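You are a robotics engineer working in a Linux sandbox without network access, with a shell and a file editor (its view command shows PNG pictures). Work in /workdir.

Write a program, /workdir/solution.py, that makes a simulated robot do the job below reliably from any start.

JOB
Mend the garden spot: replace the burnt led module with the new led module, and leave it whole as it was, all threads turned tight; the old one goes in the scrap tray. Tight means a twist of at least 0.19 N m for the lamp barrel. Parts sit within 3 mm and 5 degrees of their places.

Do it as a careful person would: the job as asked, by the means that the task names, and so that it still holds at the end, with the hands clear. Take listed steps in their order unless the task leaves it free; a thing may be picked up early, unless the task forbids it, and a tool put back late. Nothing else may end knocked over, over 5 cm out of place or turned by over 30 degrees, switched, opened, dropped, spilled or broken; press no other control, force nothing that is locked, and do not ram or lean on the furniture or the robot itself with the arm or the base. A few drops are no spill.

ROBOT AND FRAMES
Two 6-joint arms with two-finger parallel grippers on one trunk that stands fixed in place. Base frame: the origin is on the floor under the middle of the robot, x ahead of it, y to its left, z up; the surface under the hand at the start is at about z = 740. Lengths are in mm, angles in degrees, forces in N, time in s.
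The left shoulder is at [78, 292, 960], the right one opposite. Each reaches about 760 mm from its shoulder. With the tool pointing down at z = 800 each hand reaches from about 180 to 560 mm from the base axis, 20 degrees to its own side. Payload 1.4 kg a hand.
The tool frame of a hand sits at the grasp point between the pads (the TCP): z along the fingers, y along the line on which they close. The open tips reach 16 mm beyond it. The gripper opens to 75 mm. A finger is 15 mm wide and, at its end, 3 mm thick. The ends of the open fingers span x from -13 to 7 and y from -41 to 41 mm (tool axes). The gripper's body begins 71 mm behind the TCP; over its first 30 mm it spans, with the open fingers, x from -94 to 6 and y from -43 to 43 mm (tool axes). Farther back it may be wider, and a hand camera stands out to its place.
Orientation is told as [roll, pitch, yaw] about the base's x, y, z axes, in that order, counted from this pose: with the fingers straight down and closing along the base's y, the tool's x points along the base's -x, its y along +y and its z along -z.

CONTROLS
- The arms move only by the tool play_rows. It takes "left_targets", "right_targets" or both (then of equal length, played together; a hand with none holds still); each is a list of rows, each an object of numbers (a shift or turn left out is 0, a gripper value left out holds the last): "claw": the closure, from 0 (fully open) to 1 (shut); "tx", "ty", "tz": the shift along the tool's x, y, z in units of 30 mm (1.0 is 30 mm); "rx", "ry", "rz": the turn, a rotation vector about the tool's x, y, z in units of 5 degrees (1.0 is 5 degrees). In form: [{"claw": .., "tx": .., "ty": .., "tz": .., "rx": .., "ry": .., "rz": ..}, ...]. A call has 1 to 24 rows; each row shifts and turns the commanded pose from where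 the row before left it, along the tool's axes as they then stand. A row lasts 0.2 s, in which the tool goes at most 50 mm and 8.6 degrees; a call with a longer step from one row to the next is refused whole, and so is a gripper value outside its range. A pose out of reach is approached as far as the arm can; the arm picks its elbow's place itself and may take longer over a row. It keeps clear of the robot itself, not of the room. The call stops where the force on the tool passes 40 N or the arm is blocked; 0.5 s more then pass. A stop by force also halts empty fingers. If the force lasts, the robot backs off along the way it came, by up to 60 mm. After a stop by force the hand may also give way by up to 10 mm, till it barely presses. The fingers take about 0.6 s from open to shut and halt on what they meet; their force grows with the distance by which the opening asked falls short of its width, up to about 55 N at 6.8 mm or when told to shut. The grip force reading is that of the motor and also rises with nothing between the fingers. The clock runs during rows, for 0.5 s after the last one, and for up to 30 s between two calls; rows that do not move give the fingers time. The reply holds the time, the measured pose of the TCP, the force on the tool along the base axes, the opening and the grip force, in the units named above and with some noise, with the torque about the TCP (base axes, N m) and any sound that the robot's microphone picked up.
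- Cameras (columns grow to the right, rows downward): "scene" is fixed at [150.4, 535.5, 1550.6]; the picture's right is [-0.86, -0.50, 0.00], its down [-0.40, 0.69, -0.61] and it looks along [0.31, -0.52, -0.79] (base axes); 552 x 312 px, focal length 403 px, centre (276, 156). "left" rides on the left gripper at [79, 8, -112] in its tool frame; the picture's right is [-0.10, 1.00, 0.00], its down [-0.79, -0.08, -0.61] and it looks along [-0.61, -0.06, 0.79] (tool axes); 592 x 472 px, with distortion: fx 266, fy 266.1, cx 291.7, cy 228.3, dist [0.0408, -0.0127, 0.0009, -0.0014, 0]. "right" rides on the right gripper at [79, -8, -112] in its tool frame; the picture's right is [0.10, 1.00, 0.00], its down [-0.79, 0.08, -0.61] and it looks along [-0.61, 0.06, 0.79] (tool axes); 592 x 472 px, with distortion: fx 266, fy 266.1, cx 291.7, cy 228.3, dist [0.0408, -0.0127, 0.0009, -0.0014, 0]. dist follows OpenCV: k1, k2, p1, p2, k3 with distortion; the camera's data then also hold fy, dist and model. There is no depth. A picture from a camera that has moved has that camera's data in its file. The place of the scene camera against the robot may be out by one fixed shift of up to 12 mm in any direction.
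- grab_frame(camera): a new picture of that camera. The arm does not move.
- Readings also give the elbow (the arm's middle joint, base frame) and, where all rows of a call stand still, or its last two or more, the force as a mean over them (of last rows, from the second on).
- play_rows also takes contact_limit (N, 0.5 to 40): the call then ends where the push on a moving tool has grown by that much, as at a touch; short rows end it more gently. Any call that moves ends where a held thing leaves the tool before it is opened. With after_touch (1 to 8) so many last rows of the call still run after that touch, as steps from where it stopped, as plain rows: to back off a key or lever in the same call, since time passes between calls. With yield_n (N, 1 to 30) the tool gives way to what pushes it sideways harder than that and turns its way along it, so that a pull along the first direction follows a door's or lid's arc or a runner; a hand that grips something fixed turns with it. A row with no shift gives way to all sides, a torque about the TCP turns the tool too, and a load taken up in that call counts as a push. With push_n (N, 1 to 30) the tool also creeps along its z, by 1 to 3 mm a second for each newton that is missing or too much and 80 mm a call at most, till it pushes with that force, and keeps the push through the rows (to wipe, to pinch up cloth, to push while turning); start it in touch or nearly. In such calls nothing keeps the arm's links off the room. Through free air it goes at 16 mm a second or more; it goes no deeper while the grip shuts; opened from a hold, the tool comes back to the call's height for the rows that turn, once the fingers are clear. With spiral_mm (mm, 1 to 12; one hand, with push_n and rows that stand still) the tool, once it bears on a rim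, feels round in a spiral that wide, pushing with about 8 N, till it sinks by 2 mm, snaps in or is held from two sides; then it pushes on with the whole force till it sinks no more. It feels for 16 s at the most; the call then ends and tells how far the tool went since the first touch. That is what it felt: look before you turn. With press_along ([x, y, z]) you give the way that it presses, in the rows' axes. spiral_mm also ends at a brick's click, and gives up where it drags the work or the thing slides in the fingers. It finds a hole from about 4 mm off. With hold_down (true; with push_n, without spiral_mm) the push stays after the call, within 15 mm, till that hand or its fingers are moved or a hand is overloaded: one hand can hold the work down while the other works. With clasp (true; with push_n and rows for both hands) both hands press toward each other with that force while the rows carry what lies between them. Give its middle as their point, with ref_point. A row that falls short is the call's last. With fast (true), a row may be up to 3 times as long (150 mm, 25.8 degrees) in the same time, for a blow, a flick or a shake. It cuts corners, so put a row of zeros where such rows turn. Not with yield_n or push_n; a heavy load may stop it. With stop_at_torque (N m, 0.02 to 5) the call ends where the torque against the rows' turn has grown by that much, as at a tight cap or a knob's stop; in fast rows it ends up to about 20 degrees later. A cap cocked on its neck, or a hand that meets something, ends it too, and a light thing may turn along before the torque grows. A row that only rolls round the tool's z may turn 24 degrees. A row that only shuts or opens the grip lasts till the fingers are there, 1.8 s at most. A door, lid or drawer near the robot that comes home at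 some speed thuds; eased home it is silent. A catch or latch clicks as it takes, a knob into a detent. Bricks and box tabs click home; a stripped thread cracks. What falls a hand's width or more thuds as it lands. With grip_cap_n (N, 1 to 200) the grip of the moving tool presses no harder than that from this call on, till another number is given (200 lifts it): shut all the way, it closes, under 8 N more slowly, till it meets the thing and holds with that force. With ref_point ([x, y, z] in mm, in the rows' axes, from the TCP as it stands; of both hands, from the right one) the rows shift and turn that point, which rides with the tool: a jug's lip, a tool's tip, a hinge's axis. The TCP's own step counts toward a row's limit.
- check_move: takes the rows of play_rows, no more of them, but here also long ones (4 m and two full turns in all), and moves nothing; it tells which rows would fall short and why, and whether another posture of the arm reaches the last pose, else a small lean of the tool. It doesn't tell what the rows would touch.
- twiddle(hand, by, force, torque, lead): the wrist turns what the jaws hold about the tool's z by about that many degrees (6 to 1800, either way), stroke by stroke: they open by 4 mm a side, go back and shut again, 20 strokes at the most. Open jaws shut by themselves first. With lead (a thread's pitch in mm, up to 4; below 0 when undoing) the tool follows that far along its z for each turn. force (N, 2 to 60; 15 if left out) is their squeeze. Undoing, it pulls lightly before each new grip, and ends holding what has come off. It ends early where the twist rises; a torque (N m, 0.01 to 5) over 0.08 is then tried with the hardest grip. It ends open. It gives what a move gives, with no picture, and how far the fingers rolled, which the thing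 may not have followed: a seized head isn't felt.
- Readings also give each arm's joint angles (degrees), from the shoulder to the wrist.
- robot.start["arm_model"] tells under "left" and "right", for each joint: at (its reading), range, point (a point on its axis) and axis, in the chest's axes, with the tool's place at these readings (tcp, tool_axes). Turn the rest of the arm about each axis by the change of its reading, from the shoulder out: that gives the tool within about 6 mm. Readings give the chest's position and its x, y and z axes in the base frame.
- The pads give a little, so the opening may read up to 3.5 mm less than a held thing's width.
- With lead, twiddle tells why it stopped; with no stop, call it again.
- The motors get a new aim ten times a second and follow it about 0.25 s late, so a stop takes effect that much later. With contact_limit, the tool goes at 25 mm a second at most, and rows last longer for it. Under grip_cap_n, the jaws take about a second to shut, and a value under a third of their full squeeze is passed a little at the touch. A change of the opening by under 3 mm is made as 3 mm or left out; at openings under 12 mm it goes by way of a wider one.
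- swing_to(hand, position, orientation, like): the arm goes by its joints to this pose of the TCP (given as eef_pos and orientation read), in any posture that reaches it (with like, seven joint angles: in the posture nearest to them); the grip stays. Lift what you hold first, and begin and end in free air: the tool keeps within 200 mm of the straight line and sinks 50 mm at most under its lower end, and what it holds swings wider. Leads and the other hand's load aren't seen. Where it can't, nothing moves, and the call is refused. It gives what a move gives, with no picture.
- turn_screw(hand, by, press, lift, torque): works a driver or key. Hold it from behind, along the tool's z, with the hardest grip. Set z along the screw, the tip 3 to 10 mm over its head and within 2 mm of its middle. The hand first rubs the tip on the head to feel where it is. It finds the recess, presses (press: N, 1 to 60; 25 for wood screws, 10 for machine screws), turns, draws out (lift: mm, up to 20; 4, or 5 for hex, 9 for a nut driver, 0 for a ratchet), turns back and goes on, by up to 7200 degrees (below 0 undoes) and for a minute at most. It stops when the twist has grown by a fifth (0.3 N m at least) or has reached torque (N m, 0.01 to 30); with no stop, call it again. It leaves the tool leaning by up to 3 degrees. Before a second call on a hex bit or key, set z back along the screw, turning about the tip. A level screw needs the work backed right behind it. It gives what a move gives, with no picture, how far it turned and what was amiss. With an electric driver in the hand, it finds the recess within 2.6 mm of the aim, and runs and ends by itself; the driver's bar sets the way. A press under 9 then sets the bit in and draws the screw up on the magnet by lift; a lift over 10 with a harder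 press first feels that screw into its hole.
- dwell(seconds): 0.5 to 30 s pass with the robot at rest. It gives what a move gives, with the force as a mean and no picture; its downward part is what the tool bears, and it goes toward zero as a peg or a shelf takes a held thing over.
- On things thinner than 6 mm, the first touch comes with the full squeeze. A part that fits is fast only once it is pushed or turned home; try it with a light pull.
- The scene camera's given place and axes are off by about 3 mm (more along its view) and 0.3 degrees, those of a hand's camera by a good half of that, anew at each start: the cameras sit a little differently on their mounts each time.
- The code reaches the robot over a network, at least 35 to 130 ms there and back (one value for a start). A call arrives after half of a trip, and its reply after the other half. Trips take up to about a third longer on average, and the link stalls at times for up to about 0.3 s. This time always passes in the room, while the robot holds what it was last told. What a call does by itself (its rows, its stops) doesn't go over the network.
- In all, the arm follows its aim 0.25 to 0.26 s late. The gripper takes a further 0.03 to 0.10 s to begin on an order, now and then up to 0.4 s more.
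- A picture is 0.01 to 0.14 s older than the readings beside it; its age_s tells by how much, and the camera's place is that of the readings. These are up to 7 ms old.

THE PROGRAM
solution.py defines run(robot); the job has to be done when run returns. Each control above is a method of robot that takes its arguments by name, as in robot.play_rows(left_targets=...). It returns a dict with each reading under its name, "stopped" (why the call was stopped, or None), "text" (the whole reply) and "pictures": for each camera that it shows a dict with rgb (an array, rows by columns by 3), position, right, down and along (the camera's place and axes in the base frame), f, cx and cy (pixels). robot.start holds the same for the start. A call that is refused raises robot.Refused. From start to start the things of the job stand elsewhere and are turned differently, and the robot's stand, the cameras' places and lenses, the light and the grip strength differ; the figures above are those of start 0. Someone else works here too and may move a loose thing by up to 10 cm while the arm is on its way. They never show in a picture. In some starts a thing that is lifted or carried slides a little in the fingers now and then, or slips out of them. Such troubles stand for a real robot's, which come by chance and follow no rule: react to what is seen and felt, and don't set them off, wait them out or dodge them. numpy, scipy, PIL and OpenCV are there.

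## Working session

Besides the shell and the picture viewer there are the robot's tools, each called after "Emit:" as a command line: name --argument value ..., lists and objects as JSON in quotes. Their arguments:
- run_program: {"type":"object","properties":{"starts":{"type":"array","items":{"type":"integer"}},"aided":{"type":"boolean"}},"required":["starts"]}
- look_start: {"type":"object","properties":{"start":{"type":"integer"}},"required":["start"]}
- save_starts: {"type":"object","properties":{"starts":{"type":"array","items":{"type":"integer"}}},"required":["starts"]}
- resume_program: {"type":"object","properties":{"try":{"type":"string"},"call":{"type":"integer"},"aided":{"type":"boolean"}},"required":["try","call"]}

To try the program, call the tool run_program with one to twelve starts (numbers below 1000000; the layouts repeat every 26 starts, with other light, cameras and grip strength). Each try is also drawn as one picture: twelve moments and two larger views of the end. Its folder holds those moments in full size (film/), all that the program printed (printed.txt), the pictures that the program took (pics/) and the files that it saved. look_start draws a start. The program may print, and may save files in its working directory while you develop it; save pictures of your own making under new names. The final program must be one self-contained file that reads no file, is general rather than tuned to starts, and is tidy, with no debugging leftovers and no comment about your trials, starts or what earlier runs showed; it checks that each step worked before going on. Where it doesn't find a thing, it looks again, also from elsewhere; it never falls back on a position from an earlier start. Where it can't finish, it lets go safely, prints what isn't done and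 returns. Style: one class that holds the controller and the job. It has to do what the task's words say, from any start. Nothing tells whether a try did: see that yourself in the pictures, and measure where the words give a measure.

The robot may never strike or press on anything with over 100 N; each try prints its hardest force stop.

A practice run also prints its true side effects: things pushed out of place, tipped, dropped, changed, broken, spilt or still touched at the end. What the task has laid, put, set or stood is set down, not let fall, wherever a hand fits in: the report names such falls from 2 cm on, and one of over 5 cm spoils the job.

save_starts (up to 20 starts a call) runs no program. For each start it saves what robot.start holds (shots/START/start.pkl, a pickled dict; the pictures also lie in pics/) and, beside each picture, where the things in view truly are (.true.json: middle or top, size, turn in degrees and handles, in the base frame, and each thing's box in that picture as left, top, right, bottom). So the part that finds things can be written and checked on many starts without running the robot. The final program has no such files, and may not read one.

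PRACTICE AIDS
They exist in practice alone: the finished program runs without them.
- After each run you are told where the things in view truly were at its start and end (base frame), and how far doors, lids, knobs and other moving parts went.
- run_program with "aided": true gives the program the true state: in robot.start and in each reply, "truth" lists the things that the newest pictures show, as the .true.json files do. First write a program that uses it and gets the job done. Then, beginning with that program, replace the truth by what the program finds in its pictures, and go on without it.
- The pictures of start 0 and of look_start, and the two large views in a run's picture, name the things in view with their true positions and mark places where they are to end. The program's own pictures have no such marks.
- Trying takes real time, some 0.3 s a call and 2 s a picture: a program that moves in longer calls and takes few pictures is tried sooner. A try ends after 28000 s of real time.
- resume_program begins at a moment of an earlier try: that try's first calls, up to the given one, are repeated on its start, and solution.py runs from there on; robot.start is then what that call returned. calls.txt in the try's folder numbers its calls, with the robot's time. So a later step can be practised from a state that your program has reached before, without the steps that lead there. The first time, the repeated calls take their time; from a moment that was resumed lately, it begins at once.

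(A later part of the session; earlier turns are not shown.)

Emit:
run_program --starts '[0,1,2,3,4,5,6,7,8,9,10,12]' --aided true

```text
start 0: the program ran to its end; ended at 296 s after 178 calls; force stops 0; side effects: none; picture: runs/036_start0/film.png
truly, at the start (base frame, mm): led module middle [516.0, 367.0, 751.0], turned -92.0 degrees; honeycomb louvre middle [510.0, 93.0, 852.0], turned -90.0 degrees; lamp barrel middle [510.0, 93.0, 827.0], turned -90.0 degrees; scrap tray top [457.0, -204.0, 744.0], turned -96.0 degrees; scrap tray middle [457.0, -204.0, 754.0], turned -96.0 degrees; spares tray middle [516.0, 367.0, 747.0], turned -92.0 degrees
truly, at the end (base frame, mm): led module middle [494.0, 389.0, 751.0], turned 134.0 degrees; beam reflector middle [462.0, 195.0, 759.0], turned -79.0 degrees; daylight lens middle [462.0, 195.0, 782.0], turned -80.0 degrees; honeycomb louvre middle [461.0, 195.0, 792.0], turned -82.0 degrees; lamp barrel middle [352.0, 149.0, 767.0], turned 63.0 degrees; burnt led module middle [510.0, 93.0, 807.0], turned -90.0 degrees; scrap tray top [457.0, -204.0, 744.0], turned -96.0 degrees; scrap tray middle [457.0, -204.0, 754.0], turned -96.0 degrees; spares tray middle [516.0, 367.0, 747.0], turned -92.0 degrees
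new led row 7/22 hand [-40. 175. 100.] modu[-16. 296.  11.] t180
barrel row 3/16 hand [-69.  44. 199.] barr[-158.   56.   27.] t90
optics row 8/15 hand [-49. 127. 113.] refl[-48. 102.  19.] t0 lens[-48. 102.  42.] t0 louv[-49. 102.  52.] t0

start 1: the program ran to its end; ended at 332 s after 202 calls; force stops 0; side effects: none; picture: runs/036_start1/film.png
truly, at the start (base frame, mm): led module middle [379.0, 380.0, 751.0], turned -58.0 degrees; honeycomb louvre middle [360.0, 93.0, 852.0], turned -90.0 degrees; lamp barrel middle [360.0, 93.0, 827.0], turned -90.0 degrees; scrap tray top [400.0, -119.0, 744.0], turned -89.0 degrees; spares tray middle [379.0, 380.0, 747.0], turned -58.0 degrees; scrap tray middle [400.0, -119.0, 754.0], turned -89.0 degrees; leaflet middle [593.0, 124.0, 873.0], turned -89.0 degrees
truly, at the end (base frame, mm): led module middle [374.0, 250.0, 747.0], turned -118.0 degrees; beam reflector middle [288.0, 219.0, 762.0], turned -116.0 degrees; daylight lens middle [253.0, 236.0, 762.0], turned -117.0 degrees; honeycomb louvre middle [217.0, 256.0, 746.0], turned -162.0 degrees; lamp barrel middle [221.0, 116.0, 767.0], turned 163.0 degrees; burnt led module middle [360.0, 93.0, 807.0], turned -90.0 degrees; scrap tray top [400.0, -119.0, 744.0], turned -89.0 degrees; spares tray middle [379.0, 380.0, 747.0], turned -58.0 degrees; scrap tray middle [400.0, -119.0, 754.0], turned -89.0 degrees; leaflet middle [593.0, 124.0, 873.0], turned -89.0 degrees
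new led row 18/24 hand [-100.   84.  107.] modu[-72. 131.   7.] t0
new led row 11/17 hand [  3. 219.  97.] modu[ 14. 157.   7.] t0
barrel row 4/17 hand [-70.  56. 198.] barr[-139.   23.   27.] t90
optics row 8/15 hand [-48. 125. 112.] refl[-72. 126.  22.] t90 lens[-107.  143.   22.] t90 louv[-143.  163.    6.] t180

start 2: the program ran to its end; ended at 328 s after 200 calls; force stops 0; side effects: none; picture: runs/036_start2/film.png
truly, at the start (base frame, mm): led module middle [497.0, 335.0, 751.0], turned -51.0 degrees; honeycomb louvre middle [460.0, 43.0, 852.0], turned -90.0 degrees; lamp barrel middle [460.0, 43.0, 827.0], turned -90.0 degrees; scrap tray top [473.0, -274.0, 744.0], turned -116.0 degrees; scrap tray middle [473.0, -274.0, 754.0], turned -116.0 degrees; spares tray middle [497.0, 335.0, 747.0], turned -51.0 degrees
truly, at the end (base frame, mm): led module middle [488.0, 338.0, 751.0], turned -51.0 degrees; beam reflector middle [575.0, 247.0, 762.0], turned 35.0 degrees; daylight lens middle [375.0, 303.0, 750.0], turned -109.0 degrees; honeycomb louvre middle [333.0, 275.0, 746.0], turned 48.0 degrees; lamp barrel middle [311.0, 141.0, 775.0], turned 159.0 degrees; burnt led module middle [460.0, 43.0, 807.0], turned -90.0 degrees; scrap tray top [473.0, -274.0, 744.0], turned -116.0 degrees; spares tray middle [497.0, 335.0, 747.0], turned -51.0 degrees; scrap tray middle [473.0, -274.0, 754.0], turned -116.0 degrees
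new led row 0/23 hand [ 28. 295. 105.] modu[ 37. 293.  11.] t0
new led row 4/14 hand [  9. 251. 105.] modu[ 28. 295.  11.] t0
barrel row 5/16 hand [-98.  61. 197.] barr[-149.   98.   35.] t180
optics row 6/15 hand [-38. 131. 130.] refl[115. 204.  22.] t90 lens[-85. 260.  10.] t180 louv[-127.  232.    6.] t180

start 3: the program ran to its end; ended at 349 s after 205 calls; force stops 0; side effects: none; picture: runs/036_start3/film.png
truly, at the start (base frame, mm): led module middle [443.0, 356.0, 751.0], turned -121.0 degrees; honeycomb louvre middle [410.0, 93.0, 852.0], turned -90.0 degrees; lamp barrel middle [410.0, 93.0, 827.0], turned -90.0 degrees; scrap tray top [380.0, -137.0, 744.0], turned -79.0 degrees; scrap tray middle [380.0, -137.0, 754.0], turned -79.0 degrees; spares tray middle [443.0, 356.0, 747.0], turned -121.0 degrees; leaflet middle [655.0, 68.0, 873.0], turned -93.0 degrees
truly, at the end (base frame, mm): led module middle [384.0, 279.0, 747.0], turned -87.0 degrees; beam reflector middle [440.0, 192.0, 761.0], turned -20.0 degrees; daylight lens middle [460.0, 243.0, 750.0], turned 46.0 degrees; honeycomb louvre middle [482.0, 296.0, 755.0], turned 66.0 degrees; lamp barrel middle [303.0, 154.0, 775.0], turned -48.0 degrees; burnt led module middle [410.0, 93.0, 807.0], turned -90.0 degrees; scrap tray top [380.0, -137.0, 744.0], turned -79.0 degrees; spares tray middle [443.0, 356.0, 747.0], turned -121.0 degrees; scrap tray middle [380.0, -137.0, 754.0], turned -79.0 degrees
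new led row 12/22 hand [-88.  92. 105.] modu[-64. 139.   7.] t0
new led row 7/14 hand [  0. 223. 108.] modu[-26. 186.   7.] t0
barrel row 10/17 hand [-101.   62.  145.] barr[-107.   61.   35.] t0
optics row 6/15 hand [ 43. 121. 126.] refl[30. 99. 21.] t90 lens[ 50. 150.  10.] t180 louv[ 72. 203.  15.] t151

start 4: the program ran to its end; ended at 344 s after 210 calls; force stops 0; side effects: none; picture: runs/036_start4/film.png
truly, at the start (base frame, mm): led module middle [341.0, 381.0, 751.0], turned -104.0 degrees; honeycomb louvre middle [410.0, 93.0, 852.0], turned -90.0 degrees; lamp barrel middle [410.0, 93.0, 827.0], turned -90.0 degrees; scrap tray top [525.0, -193.0, 744.0], turned -104.0 degrees; spares tray middle [341.0, 381.0, 747.0], turned -104.0 degrees; leaflet middle [656.0, 177.0, 873.0], turned -92.0 degrees; scrap tray middle [525.0, -193.0, 754.0], turned -104.0 degrees
truly, at the end (base frame, mm): led module middle [410.0, 313.0, 747.0], turned -117.0 degrees; beam reflector middle [333.0, 201.0, 759.0], turned -78.0 degrees; daylight lens middle [333.0, 201.0, 782.0], turned -78.0 degrees; honeycomb louvre middle [333.0, 201.0, 792.0], turned -78.0 degrees; lamp barrel middle [229.0, 134.0, 775.0], turned -151.0 degrees; burnt led module middle [410.0, 93.0, 807.0], turned -90.0 degrees; scrap tray top [525.0, -193.0, 744.0], turned -104.0 degrees; spares tray middle [341.0, 381.0, 747.0], turned -104.0 degrees; scrap tray middle [525.0, -193.0, 754.0], turned -104.0 degrees; leaflet middle [656.0, 177.0, 873.0], turned -92.0 degrees
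new led row 0/21 hand [-64. 291. 105.] modu[-69. 289.  11.] t0
new led row 10/14 hand [  1. 221.  60.] modu[  0. 220.   7.] t0
barrel row 6/16 hand [-99.  63. 196.] barr[-181.   41.   35.] t180
optics row 11/15 hand [-75. 111.  61.] refl[-77. 108.  19.] t0 lens[-77. 108.  42.] t0 louv[-77. 108.  52.] t0

start 5: the program ran to its end; ended at 335 s after 198 calls; force stops 0; side effects: none; picture: runs/036_start5/film.png
truly, at the start (base frame, mm): led module middle [386.0, 300.0, 751.0], turned -59.0 degrees; daylight lens middle [360.0, 93.0, 842.0], turned -90.0 degrees; honeycomb louvre middle [360.0, 93.0, 852.0], turned -90.0 degrees; lamp barrel middle [360.0, 93.0, 827.0], turned -90.0 degrees; scrap tray top [297.0, -177.0, 744.0], turned -56.0 degrees; scrap tray middle [297.0, -177.0, 754.0], turned -56.0 degrees; spares tray middle [386.0, 300.0, 747.0], turned -59.0 degrees; leaflet middle [608.0, 76.0, 873.0], turned -88.0 degrees
truly, at the end (base frame, mm): led module middle [385.0, 276.0, 751.0], turned -58.0 degrees; beam reflector middle [258.0, 27.0, 759.0], turned -109.0 degrees; daylight lens middle [258.0, 27.0, 782.0], turned -110.0 degrees; honeycomb louvre middle [258.0, 27.0, 792.0], turned -121.0 degrees; lamp barrel middle [261.0, 146.0, 775.0], turned 163.0 degrees; burnt led module middle [360.0, 93.0, 807.0], turned -90.0 degrees; scrap tray top [297.0, -177.0, 744.0], turned -56.0 degrees; spares tray middle [386.0, 300.0, 747.0], turned -59.0 degrees; scrap tray middle [297.0, -177.0, 754.0], turned -56.0 degrees
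new led row 0/19 hand [ 27. 205. 105.] modu[ 21. 221.  11.] t0
led RuntimeError('the new led is no longer where it was')
barrel row 5/24 hand [-47.  28. 199.] barr[-99.  53.  35.] t180
optics row 10/14 hand [-100.  -66.   62.] refl[-102.  -66.   19.] t0 lens[-102.  -66.   42.] t0 louv[-102.  -66.   52.] t0

start 6: the program ran to its end; ended at 342 s after 213 calls; force stops 0; side effects: spot louvre on the floor; spot lens is still touched; picture: runs/036_start6/film.png
truly, at the start (base frame, mm): led module middle [340.0, 171.0, 751.0], turned -54.0 degrees; daylight lens middle [360.0, -7.0, 842.0], turned -90.0 degrees; honeycomb louvre middle [360.0, -7.0, 852.0], turned -90.0 degrees; lamp barrel middle [360.0, -7.0, 827.0], turned -90.0 degrees; scrap tray top [331.0, -324.0, 744.0], turned -122.0 degrees; spares tray middle [340.0, 171.0, 747.0], turned -54.0 degrees; scrap tray middle [331.0, -324.0, 754.0], turned -122.0 degrees; leaflet middle [604.0, -27.0, 873.0], turned -93.0 degrees
truly, at the end (base frame, mm): led module middle [344.0, 181.0, 751.0], turned -53.0 degrees; beam reflector middle [360.0, -7.0, 819.0], turned -93.0 degrees; lamp barrel middle [277.0, 39.0, 775.0], turned -35.0 degrees; scrap tray top [331.0, -324.0, 744.0], turned -122.0 degrees; scrap tray middle [331.0, -324.0, 754.0], turned -122.0 degrees; spares tray middle [340.0, 171.0, 747.0], turned -54.0 degrees
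new led row 0/23 hand [ -4. 177. 107.] modu[-18. 179.  11.] t0
new led row 5/12 hand [ -1. 221. 105.] modu[-16. 188.  11.] t0
barrel row 7/17 hand [-106.   65.  198.] barr[-83.  46.  35.] t0
optics row 3/14 hand [-60. -45. 129.] refl[ 0.  0. 79.] t0 lens[-254.    4.   17.] t102 louv[-681. -195. -734.] t180

start 7: the program ran to its end; ended at 351 s after 214 calls; force stops 0; side effects: none; picture: runs/036_start7/film.png
truly, at the start (base frame, mm): led module middle [299.0, 307.0, 751.0], turned -122.0 degrees; honeycomb louvre middle [360.0, -7.0, 852.0], turned -90.0 degrees; lamp barrel middle [360.0, -7.0, 827.0], turned -90.0 degrees; scrap tray top [309.0, -331.0, 744.0], turned -74.0 degrees; scrap tray middle [309.0, -331.0, 754.0], turned -74.0 degrees; spares tray middle [299.0, 307.0, 747.0], turned -122.0 degrees; leaflet middle [595.0, 24.0, 873.0], turned -88.0 degrees
truly, at the end (base frame, mm): led module middle [288.0, 177.0, 747.0], turned -171.0 degrees; beam reflector middle [303.0, 120.0, 762.0], turned -127.0 degrees; daylight lens middle [267.0, 144.0, 761.0], turned -134.0 degrees; honeycomb louvre middle [259.0, 152.0, 761.0], turned -133.0 degrees; lamp barrel middle [266.0, 47.0, 775.0], turned -140.0 degrees; burnt led module middle [360.0, -7.0, 807.0], turned -90.0 degrees; scrap tray top [309.0, -331.0, 744.0], turned -74.0 degrees; scrap tray middle [309.0, -331.0, 754.0], turned -74.0 degrees; spares tray middle [299.0, 307.0, 747.0], turned -122.0 degrees
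new led row 13/24 hand [-94. 143. 106.] modu[-79. 188.   7.] t0
new led row 5/15 hand [-30. 207. 108.] modu[-72. 184.   7.] t0
barrel row 18/24 hand [-101.   60.  197.] barr[-94.  54.  35.] t0
optics row 8/16 hand [-27. 144. 126.] refl[-57. 127.  22.] t90 lens[-93. 151.  21.] t90 louv[-101.  159.   21.] t90

start 8: the program ran to its end; ended at 335 s after 205 calls; force stops 0; side effects: none; picture: runs/036_start8/film.png
truly, at the start (base frame, mm): led module middle [443.0, 366.0, 751.0], turned -108.0 degrees; daylight lens middle [410.0, 93.0, 842.0], turned -90.0 degrees; honeycomb louvre middle [410.0, 93.0, 852.0], turned -90.0 degrees; lamp barrel middle [410.0, 93.0, 827.0], turned -90.0 degrees; scrap tray top [400.0, -115.0, 744.0], turned -86.0 degrees; scrap tray middle [400.0, -115.0, 754.0], turned -86.0 degrees; spares tray middle [443.0, 366.0, 747.0], turned -108.0 degrees; leaflet middle [652.0, 53.0, 873.0], turned -88.0 degrees
truly, at the end (base frame, mm): led module middle [307.0, 157.0, 747.0], turned -72.0 degrees; beam reflector middle [383.0, 225.0, 762.0], turned -5.0 degrees; daylight lens middle [379.0, 277.0, 750.0], turned 74.0 degrees; honeycomb louvre middle [370.0, 321.0, 757.0], turned 52.0 degrees; lamp barrel middle [275.0, 293.0, 767.0], turned -151.0 degrees; burnt led module middle [410.0, 93.0, 807.0], turned -90.0 degrees; scrap tray top [400.0, -115.0, 744.0], turned -86.0 degrees; spares tray middle [443.0, 366.0, 747.0], turned -108.0 degrees; scrap tray middle [400.0, -115.0, 754.0], turned -86.0 degrees
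new led row 18/22 hand [-108.   64.   61.] modu[-108.   65.    7.] t0
new led row 1/19 hand [-110.   62.  105.] modu[-103.   64.    7.] t0
barrel row 6/17 hand [-50. 114. 199.] barr[-135.  200.   27.] t90
optics row 7/15 hand [-50. 127. 130.] refl[-27. 132.  22.] t90 lens[-31. 184.  10.] t180 louv[-40. 228.  17.] t146

start 9: the program ran to its end; ended at 358 s after 217 calls; force stops 0; side effects: none; picture: runs/036_start9/film.png
truly, at the start (base frame, mm): led module middle [495.0, 315.0, 751.0], turned -62.0 degrees; daylight lens middle [460.0, 93.0, 842.0], turned -90.0 degrees; honeycomb louvre middle [460.0, 93.0, 852.0], turned -90.0 degrees; lamp barrel middle [460.0, 93.0, 827.0], turned -90.0 degrees; scrap tray top [588.0, -207.0, 744.0], turned -66.0 degrees; spares tray middle [495.0, 315.0, 747.0], turned -62.0 degrees; scrap tray middle [588.0, -207.0, 754.0], turned -66.0 degrees; leaflet middle [704.0, 122.0, 873.0], turned -92.0 degrees
truly, at the end (base frame, mm): led module middle [432.0, 275.0, 747.0], turned -39.0 degrees; beam reflector middle [345.0, 72.0, 759.0], turned -102.0 degrees; daylight lens middle [345.0, 72.0, 782.0], turned -101.0 degrees; honeycomb louvre middle [345.0, 72.0, 792.0], turned -104.0 degrees; lamp barrel middle [332.0, 186.0, 767.0], turned -142.0 degrees; burnt led module middle [461.0, 93.0, 807.0], turned -91.0 degrees; scrap tray top [588.0, -207.0, 744.0], turned -66.0 degrees; spares tray middle [495.0, 315.0, 747.0], turned -62.0 degrees; scrap tray middle [588.0, -207.0, 754.0], turned -66.0 degrees
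new led row 13/20 hand [-111.   61.  106.] modu[-89.  93.   7.] t0
new led row 10/17 hand [  2. 221. 108.] modu[-28. 182.   7.] t0
barrel row 3/16 hand [-70.  38. 197.] barr[-128.   93.   27.] t90
optics row 10/14 hand [-115.  -17.   66.] refl[-115.  -21.   19.] t0 lens[-115.  -21.   42.] t0 louv[-115.  -21.   52.] t0

start 10: the program ran to its end; ended at 325 s after 202 calls; force stops 0; side effects: none; picture: runs/036_start10/film.png
truly, at the start (base frame, mm): led module middle [394.0, 395.0, 751.0], turned -110.0 degrees; honeycomb louvre middle [410.0, 93.0, 852.0], turned -90.0 degrees; lamp barrel middle [410.0, 93.0, 827.0], turned -90.0 degrees; scrap tray top [436.0, -177.0, 744.0], turned -78.0 degrees; spares tray middle [394.0, 395.0, 747.0], turned -110.0 degrees; scrap tray middle [436.0, -177.0, 754.0], turned -78.0 degrees; leaflet middle [652.0, 123.0, 873.0], turned -90.0 degrees
truly, at the end (base frame, mm): led module middle [320.0, 199.0, 747.0], turned -84.0 degrees; beam reflector middle [378.0, 226.0, 762.0], turned 9.0 degrees; daylight lens middle [366.0, 293.0, 750.0], turned 116.0 degrees; honeycomb louvre middle [377.0, 317.0, 761.0], turned -31.0 degrees; lamp barrel middle [260.0, 158.0, 767.0], turned -115.0 degrees; burnt led module middle [410.0, 93.0, 807.0], turned -90.0 degrees; scrap tray top [436.0, -177.0, 744.0], turned -78.0 degrees; spares tray middle [394.0, 395.0, 747.0], turned -110.0 degrees; scrap tray middle [436.0, -177.0, 754.0], turned -78.0 degrees
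new led row 15/22 hand [-112.   62.  104.] modu[-99. 110.   7.] t0
new led row 3/18 hand [-88. 119. 106.] modu[-90. 106.   7.] t0
barrel row 4/20 hand [-57.  18. 198.] barr[-150.   65.   27.] t90
optics row 7/16 hand [-40. 136. 128.] refl[-32. 133.  22.] t90 lens[-44. 200.  10.] t180 louv[-33. 224.  21.] t90

start 12: the program ran to its end; ended at 328 s after 201 calls; force stops 0; side effects: none; picture: runs/036_start12/film.png
truly, at the start (base frame, mm): led module middle [430.0, 308.0, 751.0], turned -54.0 degrees; honeycomb louvre middle [460.0, -7.0, 852.0], turned -90.0 degrees; lamp barrel middle [460.0, -7.0, 827.0], turned -90.0 degrees; scrap tray top [461.0, -339.0, 744.0], turned -63.0 degrees; spares tray middle [430.0, 308.0, 747.0], turned -54.0 degrees; scrap tray middle [461.0, -339.0, 754.0], turned -63.0 degrees
truly, at the end (base frame, mm): led module middle [432.0, 307.0, 751.0], turned -54.0 degrees; beam reflector middle [366.0, 56.0, 762.0], turned -108.0 degrees; daylight lens middle [330.0, 74.0, 761.0], turned -109.0 degrees; honeycomb louvre middle [320.0, 77.0, 761.0], turned -108.0 degrees; lamp barrel middle [287.0, 27.0, 775.0], turned -143.0 degrees; burnt led module middle [460.0, -7.0, 807.0], turned -90.0 degrees; scrap tray top [461.0, -339.0, 744.0], turned -63.0 degrees; spares tray middle [430.0, 308.0, 747.0], turned -54.0 degrees; scrap tray middle [461.0, -339.0, 754.0], turned -63.0 degrees
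new led row 4/23 hand [-41. 261. 106.] modu[-28. 315.  11.] t0
new led row 0/14 hand [-19. 315. 107.] modu[-28. 314.  11.] t0
barrel row 5/16 hand [-101.   61.  197.] barr[-173.   34.   35.] t180
optics row 6/15 hand [-78. 108. 126.] refl[-94.  63.  22.] t90 lens[-130.   81.   21.] t90 louv[-140.   84.   21.] t90
```

```bash
cd /workdir/dev; ls; cat final.sh; wc -l vision.py control.py final_v1.py; ls ../runs | tail -20
```

```text
__pycache__
a1.py
a2.py
a3.py
a4.py
a5.py
a6.py
b1.py
b2.py
b3.py
b4.py
b5.py
b6.py
control.py
control_v1.py
control_v2.py
control_v3.py
ctl0.py
d1.py
dims.py
e1.py
e2.py
e3.py
e4.py
e5.py
e6.py
e7.py
e8.py
f1.py
f2.py
f3.py
final.sh
final_v1.py
fit7.pkl
full.py
fullinj.py
g1.py
g2.py
g3.py
g4.py
g5.py
harness.py
inj.py
ld.py
lib0.py
libc.py
libv.py
lint.py
mk.sh
ov.py
plot.py
t1.py
vis0.py
vision.py
x1.py
x10.py
x2.py
x3.py
x4.py
x5.py
x6.py
x7.py
x8.py
x9.py
z1.py
#!/bin/bash
cd /workdir/dev; cat vision.py control.py > ../solution.py; python lint.py; awk 'length>120{print FILENAME": "FNR" too long"}' ../solution.py; wc -l ../solution.py
   345 vision.py
   844 control.py
  1189 final_v1.py
  2378 total
033_start205
033_start206
033_start207
033_start208
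033_start209
033_start210
034_start2004
035_start2004
036_start0
036_start1
036_start10
036_start12
036_start2
036_start3
036_start4
036_start5
036_start6
036_start7
036_start8
036_start9
```

```bash
cd /workdir/dev; cat control.py
```

```text
# ---------------------------------------------------------------- arm kinematics

JOINTS = [0, 1, 3, 4, 5, 6]
FINGERTIP = 16.0
OPEN = 75.0
ROOM_TO_SPARE = np.array([[4, 4, 55, 5, 5, 6], [-4, -4, -8, -5, -5, -6]])
ROOM_TO_PLAN = np.array([[4, 4, 34, 5, 5, 6], [-4, -4, -8, -5, -5, -6]])
ROOM_TO_MOVE = np.array([[2, 2, 26, 2, 2, 2], [-2, -2, -2, -2, -2, -2]])


def arm_chain(model, chest):
    """Axes, points, ranges and tool pose of an arm at its listed angles, in the base frame."""
    chain = {key: np.array(model[key], float)[JOINTS] for key in ('at', 'range', 'point', 'axis')}
    return dict(chain, point=apply(chest, chain['point']), axis=unit(chain['axis']) @ chest[:3, :3].T,
                tool=chest @ frame(model['tcp'], model['tool_axes']))


def forward(chain, angles):
    """The tool's pose at these joint angles, and its Jacobian."""
    moved, axes, points = np.eye(4), [], []
    for axis, point, angle in zip(chain['axis'], chain['point'], angles - chain['at']):
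        axes.append(moved[:3, :3] @ axis)
        points.append(apply(moved, point))
        moved = moved @ pose(point, axis * angle) @ pose(-point)
    tool = moved @ chain['tool']
    return tool, np.hstack([np.radians(np.cross(axes, tool[:3, 3] - points)), axes]).T


def inverse(chain, goal, angles, low=-360, high=360):
    """Joint angles within limits, near the given ones, that bring the tool closest to a pose."""
    angles = np.clip(angles, low, high)
    for _ in range(40):
        tool, jacobian = forward(chain, angles)
        for _ in range(3):
            step = np.linalg.solve(jacobian.T @ jacobian + 1e-3 * np.eye(6), jacobian.T @ difference(goal, tool))
            blocked = ((angles <= low) & (step < 0)) | ((angles >= high) & (step > 0))
            jacobian[:, blocked] = 0
            if not blocked.any():
                break
        angles = np.clip(angles + step / max(1, abs(step).max() / 15), low, high)
        if abs(step).max() < 1e-3:
            break
    return angles


def oriented(position, roll, pitch, yaw):
    """A tool pose from a position and an orientation as the robot tells them."""
    return pose(position, [0, 0, yaw]) @ pose(turn=[0, pitch, 0]) @ pose(turn=[roll, 0, 0]) @ FINGERS_DOWN


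def heading_of(place):
    """How far a tool or a part is turned about the vertical."""
    return np.degrees(np.arctan2(-place[0, 1], place[1, 1]))


def fingertips_at(point, heading, lean):
    """The tool pose with the fingertips at a point, leaning outward about the closing line."""
    return oriented(point, 0, -lean, heading) @ pose([-lean / 8, 0, -FINGERTIP])


def line(start, end, step, turn=6):
    """Poses that lead from one to another in steps of at most so many mm and degrees."""
    change = difference(end, start)
    count = int(max(norm(change[:3]) / step, norm(change[3:]) / turn)) + 1
    return [displaced(start, change * (k + 1) / count) for k in range(count)]


def rim_points(scene):
    """Points on the upper rims of everything in a scene."""
    return np.vstack([apply(place, contour((section, high, high), np.full(3, 1e3), 10)[:, :3])
                      for place, shape in scene for section, _, high, _, _ in shape])


def clearance(tool, gap, obstacles):
    """How far the hand, at a pose, stays from the nearest of some points."""
    points = apply(inv(tool), obstacles)
    return min((points @ planes[:, :3].T + planes[:, 3]).max(1).min() for planes in hand_hulls(gap) + [CAMERA_HULL])


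# ---------------------------------------------------------------- the job

THREAD_END, THREAD_TURN, PITCH = 52.0, 1080, 1.5
TIGHT = 0.5
TWIST_SQUEEZE = 30
# seat and mouth: how high over the table a part's foot is when it sits on the lamp and when it enters.
PARTS = {
    'barrel': dict(width=54, height=70, grip_at=34, squeeze=50, seat=56, mouth=118, within=2.5),
    'optics': dict(width=43, height=58, grip_at=12, squeeze=30, seat=60, mouth=64, within=2.5),
    'burnt led': dict(width=28, height=14, grip_at=9.3, squeeze=25, seat=60, mouth=64, within=1.8),
    'new led': dict(width=28, height=14, grip_at=9.3, squeeze=25, seat=60, mouth=64, within=1.8)}
CLEAR = 30
TRAY_FLOOR = 4.0
REST = {'left': (270, 330, 980), 'right': (270, -330, 980)}
CELL = 4
GRID = np.stack(np.meshgrid(np.arange(140, 760, CELL), np.arange(-560, 580, CELL), [TABLE], indexing='ij'),
                -1)[:, :, 0]


class LampMender:
    """Controls both arms and does the job."""

    def __init__(self, robot):
        start = robot.start
        chest = frame(start['chest position'], start['chest axes'])
        self.robot, self.reading = robot, start
        self.chain = {hand: arm_chain(start['arm_model'][hand], chest) for hand in REST}
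        self.command = {hand: self.read_pose(hand) for hand in REST}
        self.aim = dict(self.command)
        self.target = {hand: self.angles(hand) for hand in REST}
        self.trim = {hand: np.zeros(6) for hand in REST}
        self.errors = {hand: np.zeros(9) for hand in REST}
        self.leftover = {hand: np.eye(4) for hand in REST}
        self.sightings = {hand: [] for hand in REST}
        self.mount = {}
        for hand in REST:
            picture = start['pictures'][hand]
            camera = frame(picture['position'], [picture[key] for key in ('right', 'down', 'along')])
            self.mount[hand] = inv(self.read_pose(hand)) @ camera
        self.lamp = self.tray = None
        self.places = {}
        self.held = {}
        self.lean = 0
        self.screwed = THREAD_TURN
        self.free = np.zeros(GRID.shape[:2], bool)

    # ------------------------------------------------------------ where the hands are

    def read_pose(self, hand):
        return oriented(self.reading[hand + '_eef_pos'], *self.reading[hand + '_orientation'])

    def angles(self, hand):
        rough = np.array(self.reading[hand + '_joint angles'])[JOINTS]
        return inverse(self.chain[hand], self.read_pose(hand), rough)

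    def gap(self, hand):
        return self.reading[hand + '_finger_gap']

    def modelled(self, hand, angles, errors):
        """The true tool pose, given the errors of six joints and of the arm's place."""
        return pose(errors[6:]) @ forward(self.chain[hand], angles + errors[:6])[0]

    def tool(self, hand):
        return self.modelled(hand, self.angles(hand), self.errors[hand]) @ self.leftover[hand]

    def angles_for(self, hand, goal, near, room):
        """The joint readings for a true pose, kept so far off the low and the high ends of their ranges."""
        errors = self.errors[hand]
        low, high = self.chain[hand]['range'].T + room + errors[:6]
        goal = pose(-errors[6:]) @ goal @ inv(self.leftover[hand])
        return inverse(self.chain[hand], goal, near + errors[:6], low, high) - errors[:6]

    def learn(self, hand, tool):
        """Refits the arm's errors to all tool poses that the camera has measured."""
        angles = self.angles(hand)
        self.sightings[hand].append((angles, tool))

        def misfit(errors):
            misses = [difference(self.modelled(hand, read, errors), seen) / np.repeat([0.6, 0.2], 3)
                      for read, seen in self.sightings[hand]]
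            return np.concatenate([errors / [4, 1, 1, 4, 3, 4, 30, 30, 10], *misses])

        self.errors[hand] = least_squares(misfit, self.errors[hand], method='lm', xtol=1e-4).x
        self.leftover[hand] = inv(self.modelled(hand, angles, self.errors[hand])) @ tool

    def bearing(self, hand, point):
        """The heading from the arm's first joint to a point."""
        away = point[:2] - self.chain[hand]['point'][0, :2]
        return np.degrees(np.arctan2(away[1], away[0]))

    def reaches(self, hand, goals, room=ROOM_TO_PLAN):
        """Whether the arm reaches these poses in turn, with some room at every joint's ends."""
        angles = self.chain[hand]['at']
        for goal in goals:
            angles = self.angles_for(hand, goal, angles, room)
            if norm(difference(self.modelled(hand, angles, self.errors[hand]) @ self.leftover[hand], goal)) > 0.1:
                return False
        return True

    def on_lamp(self, height):
        return self.lamp[:3, 3] + height * UP

    def scene(self, without=None):
        """The lamp base and the parts, each with its pose."""
        places = dict(self.places, **{name: self.tool(hand) @ hold for hand, (name, hold) in self.held.items()})
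        return [(self.lamp, BASE)] + [(place, SHAPES[name]) for name, place in places.items() if name != without]

    # ------------------------------------------------------------ moving

    def play(self, hand, aims, claw=None, **options):
        """Plays one row for each commanded pose; tells whether they all ran."""
        way = [self.command[hand], *aims]
        steps = [difference(inv(a) @ b, np.eye(4)) / np.repeat([30, 5], 3) for a, b in zip(way, aims)]
        rows = [dict(zip(('tx', 'ty', 'tz', 'rx', 'ry', 'rz'), step.round(6).tolist())) for step in steps]
        if claw is not None:
            rows[0] = {'claw': claw}
        self.reading = self.robot.play_rows(**{hand + '_targets': rows}, **options)
        self.command[hand] = aims[-1]
        text, reached = self.reading['text'], self.read_pose(hand)
        if not (self.reading['stopped'] or 'out of reach' in text or 'push_n' in options):
            return True
        if "on the row's line" in text:
            fine = [point for a, b in zip(way, aims) for point in line(a, b, 0.2)]
            self.command[hand] = min(fine, key=lambda point: norm(difference(point, reached)))
        else:
            self.command[hand], self.trim[hand] = reached, np.zeros(6)
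        self.aim[hand], self.target[hand] = self.tool(hand), self.angles(hand)
        return False

    def follow(self, hand, goals, **options):
        """Takes the tool through true poses, as far as the joints allow; tells whether it got through."""
        chain, aims = self.chain[hand], [self.command[hand]]
        for goal in goals:
            self.aim[hand], self.target[hand] = goal, self.angles_for(hand, goal, self.target[hand], ROOM_TO_MOVE)
            angles = np.clip(self.target[hand] + self.trim[hand], *(chain['range'].T + [[0.5], [-0.5]]))
            aims += line(aims[-1], forward(chain, angles)[0], 45, 8.4)
        return all(self.play(hand, aims[k:k + 24], **options) for k in range(1, len(aims), 24))

    def move(self, hand, *goals, step=20, **options):
        corners = [self.aim[hand], *goals]
        return self.follow(hand, [p for a, b in zip(corners, goals) for p in line(a, b, step)], **options)

    def retrim(self, hand, gain=0.6):
        """Offsets the command by a share of what the soft joints lag behind their target."""
        self.trim[hand] = np.clip(self.trim[hand] + gain * (self.target[hand] - self.angles(hand)), -3, 3)

    def close_to(self, hand, goal, within):
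        miss = difference(self.tool(hand), goal)
        return max(norm(miss[:3]), norm(miss[3:])) < within

    def settle(self, hand, goal, within=1.0, tries=6):
        """Trims the command until the tool is close enough to a pose."""
        for _ in range(tries):
            if self.close_to(hand, goal, within):
                break
            self.retrim(hand, 0.5)
            self.follow(hand, [goal, goal])

    def glide(self, hand, goal, heights):
        """Goes slowly to heights over a pose in turn, trimming out the joints' lag on the way."""
        for height in heights:
            stop = raised(goal, height)
            self.retrim(hand)
            if not self.move(hand, stop, stop, step=5):
                break

    def travel(self, hand, goal):
        """Goes to a pose over all things near the way, and no higher than that takes."""
        start = self.tool(hand)
        name, hold = self.held.get(hand, (None, pose([0, 0, FINGERTIP])))
        obstacles = rim_points(self.scene(without=name))
        way = np.array([(p @ hold)[:3, 3] for p in line(start, goal, 15)])
        near = norm(obstacles[:, None, :2] - way[:, :2], axis=2).min(1) < 75
        height = max([TABLE + PARTS['barrel']['height'] + 12, *obstacles[near, 2] + (CLEAR if name else 12)])
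        ends = [raised(end, max(0, height - (end @ hold)[2, 3])) for end in (start, goal)]
        self.trim[hand] = 0.5 * self.trim[hand]
        return self.move(hand, ends[0], ends[0], ends[1], ends[1], goal, goal)

    def set_gap(self, hand, gap):
        self.play(hand, [self.command[hand]], 1 - gap / OPEN)

    def squeeze(self, hand, name, force):
        self.play(hand, [self.command[hand]] * 2, 1.0, grip_cap_n=force)
        if not self.grips(hand, name):
            self.set_gap(hand, self.opening(name))
            raise RuntimeError(f'the fingers missed the {name}')

    def grips(self, hand, name):
        return -4 < self.gap(hand) - PARTS[name]['width'] < 1.5

    def rest(self, hand):
        start = self.tool(hand)
        self.move(hand, raised(start, max(0, TABLE + 160 - start[2, 3])), fingertips_at(REST[hand], 0, 15), step=35)

    # ------------------------------------------------------------ seeing

    def snapshot(self, hand):
        self.reading = self.robot.dwell(seconds=0.6)
        picture = self.robot.grab_frame(camera=hand)['pictures'][hand]
        return self.posed(hand, dict(picture, rgb=picture['rgb'].astype(np.float32)))

    def posed(self, hand, view):
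        """The view with the camera and the hand placed by what is known now."""
        tool = self.tool(hand)
        return dict(view, camera=tool @ self.mount[hand],
                    hulls=[planes @ inv(tool) for planes in hand_hulls(self.gap(hand))])

    def adopt(self, hand, seen_lamp):
        """Corrects the arm's model so that the lamp is seen where it stands."""
        self.learn(hand, self.lamp @ inv(seen_lamp) @ self.tool(hand))

    def look(self, hand, doubt=1):
        """A new view; if it shows enough of the lamp base, the arm's model is corrected by it."""
        view = self.snapshot(hand)
        tool = self.tool(hand)[:3, 3]
        seen, count, share = fit_shape(view, BASE, self.lamp, doubt * np.repeat([6, 2], 3), (10 * doubt, 5, 3),
                                       self.scene()[1:], pivot=tool)
        view['located'] = count > 80 and share > 0.7 and norm(tool - self.lamp[:3, 3]) < 280
        if view['located']:
            self.adopt(hand, seen)
        view = self.posed(hand, view)
        colours = plan_view(view, GRID)
        self.free = (self.free | colours['green']) & ~(colours['red'] | colours['yellow'])
        return view

    def calibrate_mount(self, hand, view):
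        """Places the camera on the hand by the outlines of the fingers."""
        view = dict(view, camera=self.mount[hand])
        fingers, _, share = fit(view, lambda _: finger_edges(self.gap(hand)), np.eye(4),
                                np.repeat([4, 0.01], 3), (20, 10, 5, 3, 3))
        if share > 0.65:
            self.mount[hand] = inv(fingers) @ self.mount[hand]
        return share > 0.65
< truncated lines 315-529 >
... self.held[hand]
        place, start = self.held_place(hand), self.tool(hand)
        rise = TABLE + PARTS[name]['mouth'] + CLEAR - place[2, 3] if self.over_lamp(place) else 22
        self.move(hand, raised(start, 14), raised(start, 14), step=3)
        self.check_hold(hand)
        if name == 'barrel' and self.over_lamp(place) and self.tool(hand)[2, 3] < start[2, 3] + 4:
            self.move(hand, start)
            self.release(hand)
            self.screwed = 240
            raise RuntimeError('the barrel is still on its thread')
        self.glide(hand, start, np.linspace(14, rise, int((rise - 14) / 25) + 2)[1:])
        shown = self.see_held(hand)['shows_part']
        slide = (self.tool(hand) @ hold - self.held_place(hand))[2, 3]
        if name == 'optics' and (slide > 18 or not shown):
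            self.move(hand, start, step=3, contact_limit=8)
            self.release(hand)
            self.places[name] = place
            raise RuntimeError('the fingers do not hold all of the optics')

    def fetch(self, hand, name, destination):
        """Finds a part, grips it and lifts it."""
        if not self.over_lamp(self.places[name]):
            self.locate(hand, name, self.places[name][:3, 3])
        elif name == 'barrel' and self.screwed:
            self.unscrew(hand)
        self.grip(hand, name, destination)
        self.lift(hand)

    def release(self, hand):
        """Opens the fingers and draws them up, clear of the part."""
        name, _ = self.held[hand]
        self.places[name] = self.held_place(hand)
        del self.held[hand]
        start = self.tool(hand)
        self.set_gap(hand, self.opening(name))
        self.move(hand, raised(start, self.hover(name) + 10), step=10)

    def parking_spot(self, hand, name):
        """A free place on the table near the lamp at which the hand can put a part down."""
        room = cv2.distanceTransform(self.free.astype(np.uint8), cv2.DIST_L2, 5) * CELL
        spots = GRID[::3, ::3][room[::3, ::3] > PARTS[name]['width'] / 2 + 22]
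        for other, place in self.places.items():
            if other != name:
                spots = spots[norm(spots[:, :2] - place[:2, 3], axis=1) > 110]
        for spot in spots[np.argsort(norm(spots - self.on_lamp(0) - [-40, 40, 0], axis=1))]:
            if self.heading_at(hand, name, spot, self.lean, margin=22) is not None:
                return spot
        raise RuntimeError(f'there is no room to put the {name}')

    def bring(self, hand, point, height, wishes=()):
        """Holds the part upright at a height over a point; gives the hand's heading."""
        name, _ = self.held[hand]
        heading = self.heading_at(hand, name, point, self.lean, wishes=wishes)
        if heading is None:
            raise RuntimeError(f'the {name} cannot be brought to its place')
        self.travel(hand, self.carrying(hand, point + height * UP, heading))
        return heading

    def sink(self, hand, point, heading, beyond):
        """Lowers the held part's foot to a point, pressing lightly at most; tells whether it got there."""
        for extra in beyond:
            self.move(hand, self.carrying(hand, point - extra * UP, heading), step=3, contact_limit=8)
            self.see_held(hand)
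            if self.held_place(hand)[2, 3] < point[2] + 2.2:
                return True
        return False

    def surrounded_by(self, view, colour, point, radius):
        """Whether the ground that the view shows round a point has a colour."""
        disc = np.vstack([contour(cylinder(r, 0, 0, None), 1e3 * np.ones(3), 4)[:, :3] for r in (radius / 2, radius)])
        rays = point + disc - view['camera'][:3, 3]
        shown = cast(view, self.scene(), rays, 'ground')[0] > 1
        return shown.sum() < 10 or plan_view(view, (point + disc)[None])[colour][0, shown].mean() > 0.7

    def set_down(self, hand, point, colour):
        """Stands the held part at a point; tells whether the ground there had the expected colour."""
        name, _ = self.held[hand]
        heading = self.bring(hand, point, 36)
        if not self.surrounded_by(self.see_held(hand), colour, point, PARTS[name]['width'] / 2 + 12):
            return False
        self.glide(hand, self.carrying(hand, point, heading), [20, 10])
        self.sink(hand, point, heading, [5])
        self.release(hand)
        return True

    def park(self, hand):
        name, _ = self.held[hand]
        for _ in range(4):
            spot = self.parking_spot(hand, name)
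            if self.set_down(hand, spot, 'green'):
                return
            self.free[norm(GRID - spot, axis=2) < 20] = False
        raise RuntimeError(f'there is no room to put the {name}')

    def line_up(self, hand, point, heading):
        """Comes down from clear of a point to just over it; tells whether the held part is centred there."""
        self.move(hand, self.carrying(hand, point + 20 * UP, heading), step=6)
        self.glide(hand, self.carrying(hand, point, heading), [15, 12])
        self.see_held(hand)
        self.glide(hand, self.carrying(hand, point, heading), [9, 6.5, 4])
        return norm(self.held_place(hand)[:2, 3] - point[:2]) < 1.1

    def feel_in(self, hand):
        """Presses the held part down and feels round for the way in."""
        down = (self.command[hand][:3, :3].T @ -UP).round(4).tolist()
        self.play(hand, [self.command[hand]] * 2, push_n=8, spiral_mm=4, press_along=down)
        self.play(hand, [self.command[hand]] * 5, yield_n=1)

    def enter(self, hand, mouth):
        """Lowers the held part just past the rim that takes it, starting anew where it lands on the rim."""
        name, _ = self.held[hand]
        part = PARTS[name]
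        as_before = heading_of(self.tool(hand)) + heading_of(self.lamp) - heading_of(self.held_place(hand))
        heading = self.bring(hand, self.on_lamp(part['seat']), part['mouth'] - part['seat'] + CLEAR,
                             [as_before] if name == 'optics' else [])
        self.see_held(hand)
        for _ in range(5):
            for _ in range(3):
                if self.line_up(hand, mouth, heading):
                    break
            if self.sink(hand, mouth - 4 * UP, heading, [3, 5]):
                return heading
        raise RuntimeError(f'the {name} does not go into its place')

    def lower_barrel(self, hand):
        """Slips the held barrel over the optics and down onto its thread."""
        seat = self.on_lamp(PARTS['barrel']['seat'])
        heading = self.enter(hand, apply(self.places['optics'], PARTS['optics']['height'] * UP))
        self.glide(hand, self.carrying(hand, seat, heading), [40, 25])
        self.see_held(hand)
        self.glide(hand, self.carrying(hand, seat, heading), [16, 9])
        if not self.sink(hand, seat, heading, [3, 6]):
            self.feel_in(hand)

    def confirm_seat(self, hand, name, height):
        """Makes sure by a new look that the part is centred and upright on the lamp at a height."""
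        seated = raised(self.lamp, height)
        place = self.measure(self.look(hand), name, [seated, self.places[name]], (3, 3, 4))
        if place is not None:
            self.places[name] = place
            miss = place[:3, 3] - seated[:3, 3]
            if norm(miss[:2]) < 2.4 and abs(miss[2]) < 2.2 and place[2, 2] > np.cos(np.radians(4)):
                return
        raise RuntimeError(f'the {name} does not sit in its place')

    # ------------------------------------------------------------ the thread

    def stroke_range(self, hand):
        """A grip on the mounted barrel from which the hand can swing both ways, and how far."""
        centre = self.on_lamp(THREAD_END + PARTS['barrel']['grip_at'])
        for lean in range(0, 41, 5):
            middle = fingertips_at(centre, self.bearing(hand, centre), lean)
            for half in (80, 60, 45):
                if self.reaches(hand, [turned(middle, angle, centre) for angle in (0, -half, 0, half)]):
                    return middle, half
        raise RuntimeError('the barrel is out of reach')

    def swing(self, hand, middle, angle, **options):
        """Turns the hand about the lamp's axis to an angle from the middle of its strokes."""
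        now = difference(self.aim[hand], middle)[5]
        angles = np.linspace(now, angle, int(abs(angle - now) / 6.8) + 2)[1:]
        return self.follow(hand, [turned(middle, a, self.on_lamp(0)) for a in angles], **options)

    def regrip_barrel(self, hand, middle, angle):
        """Takes the barrel anew at an angle, as high as it stands on its thread; gives the new middle."""
        middle = raised(middle, max(0, THREAD_TURN - self.screwed) * PITCH / 360)
        self.set_gap(hand, OPEN)
        self.swing(hand, middle, angle)
        self.settle(hand, turned(middle, angle, self.on_lamp(0)), 1.5, 3)
        self.squeeze(hand, 'barrel', TWIST_SQUEEZE)
        return middle

    def approach_barrel(self, hand, middle):
        self.set_gap(hand, OPEN)
        self.travel(hand, raised(middle, self.hover('barrel') + 4))
        self.look(hand)
        self.glide(hand, middle, [15, 2])
        self.look(hand)

    def leave_barrel(self, hand, middle):
        self.set_gap(hand, OPEN)
        self.swing(hand, middle, 0)
        self.move(hand, raised(middle, self.hover('barrel') + 10), step=10)

    def unscrew(self, hand):
        """Turns the barrel back, stroke by stroke, until it is off its thread."""
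        middle, half = self.stroke_range(hand)
        self.approach_barrel(hand, middle)
        strokes = int(np.ceil((self.screwed + 60) / (2 * half)))
        stroke = (self.screwed + 60) / strokes
        for _ in range(strokes):
            self.swing(hand, self.regrip_barrel(hand, middle, -stroke / 2), stroke / 2)
            self.screwed = max(0, self.screwed - stroke)
        self.leave_barrel(hand, middle)

    def twist_home(self, hand, middle):
        """Turns the barrel on in small steps; tells whether the twist rose to that of a tight one."""
        middle = self.regrip_barrel(hand, middle, 25)
        for angle in range(23, -25, -2):
            self.follow(hand, [turned(middle, angle, self.on_lamp(0))] * 2)
            if self.reading[hand + '_torque'][2] > TIGHT:
                return True
        return False

    def screw_on(self, hand):
        """Runs the barrel down its thread and tightens it."""
        middle, half = self.stroke_range(hand)
        self.approach_barrel(hand, middle)
        tight = False
        for _ in range((THREAD_TURN + 700) // (2 * half)):
            stopped = not self.swing(hand, self.regrip_barrel(hand, middle, half), -half, stop_at_torque=0.25)
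            self.screwed = min(THREAD_TURN, self.screwed + half - difference(self.tool(hand), middle)[5])
            tight = stopped and self.twist_home(hand, middle)
            if tight:
                break
        self.leave_barrel(hand, middle)
        if not tight:
            raise RuntimeError('the barrel does not get tight')

    # ------------------------------------------------------------ the steps

    def survey(self):
        for hand in REST:
            self.rest(hand)
        self.find_lamp('right')
        self.calibrate_arm('right')
        self.find_tray('right', self.in_front_of('right'))
        self.rest('right')
        self.find_lamp('left')
        self.calibrate_arm('left')
        self.locate('left', 'new led', self.in_front_of('left'))

    def take_off(self, name):
        self.fetch('left', name, self.on_lamp(PARTS[name]['seat']))
        self.park('left')

    def scrap_burnt_led(self):
        self.rest('left')
        self.fetch('right', 'burnt led', self.tray)
        for _ in range(3):
            self.find_tray('right', self.tray)
            if self.set_down('right', self.tray, 'red'):
                break
        else:
            raise RuntimeError('the scrap tray is not where it was seen')
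        self.find_tray('right', self.tray)
        self.locate('right', 'burnt led', self.places['burnt led'][:3, 3])
        if norm(self.places['burnt led'][:2, 3] - self.tray[:2]) > 45:
            raise RuntimeError('the burnt led is not in the scrap tray')
        self.rest('right')

    def put_in(self, name):
        part = PARTS[name]
        self.fetch('left', name, self.on_lamp(part['seat']))
        self.enter('left', self.on_lamp(part['mouth']))
        self.release('left')
        self.confirm_seat('left', name, part['seat'])

    def close_lamp(self):
        self.fetch('left', 'barrel', self.on_lamp(PARTS['barrel']['seat']))
        self.lower_barrel('left')
        self.release('left')
        self.confirm_seat('left', 'barrel', PARTS['barrel']['seat'])
        self.screw_on('left')
        self.confirm_seat('left', 'barrel', THREAD_END)

    def start_over(self):
        """Puts aside what the hands hold and takes them up, clear of the work."""
        for hand in REST:
            if hand in self.held:
                if self.over_lamp(self.held_place(hand)):
                    self.lift(hand)
                self.park(hand)
            start = self.tool(hand)
            self.move(hand, raised(start, max(0, TABLE + 160 - start[2, 3])))

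    def attempt(self, *actions):
        """Does some actions in turn; tells whether all their checks held."""
        try:
            for action in actions:
                action()
        except (RuntimeError, self.robot.Refused) as trouble:
            print(f'Trouble: {trouble}.')
            return False
        return True

    def withdraw(self):
        """Lets go of anything still held where it first finds support, and takes both hands away."""
        for hand in REST:
            if hand in self.held:
                below = raised(self.tool(hand), TABLE - 5 - self.held_place(hand)[2, 3])
                self.move(hand, below, step=5, contact_limit=8)
                self.release(hand)
            self.rest(hand)

    def mend(self):
        """Does the steps in order, beginning one anew if a check of it fails."""
        steps = [('find the lamp, the scrap tray and the new led', self.survey),
                 ('take the barrel off', lambda: self.take_off('barrel')),
                 ('take the optics off', lambda: self.take_off('optics')),
                 ('lay the burnt led in the scrap tray', self.scrap_burnt_led),
                 ('put the new led in', lambda: self.put_in('new led')),
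                 ('put the optics back', lambda: self.put_in('optics')),
                 ('screw the barrel on tight', self.close_lamp)]
        for number, (_, step) in enumerate(steps):
            if not (self.attempt(step) or any(self.attempt(self.start_over, step) for _ in range(4))):
                print('Not done: ' + '; '.join(words for words, _ in steps[number:]) + '.')
                self.attempt(self.start_over)
                break
        else:
            print('The lamp is mended.')
        self.attempt(self.withdraw)


def run(robot):
    LampMender(robot).mend()
```

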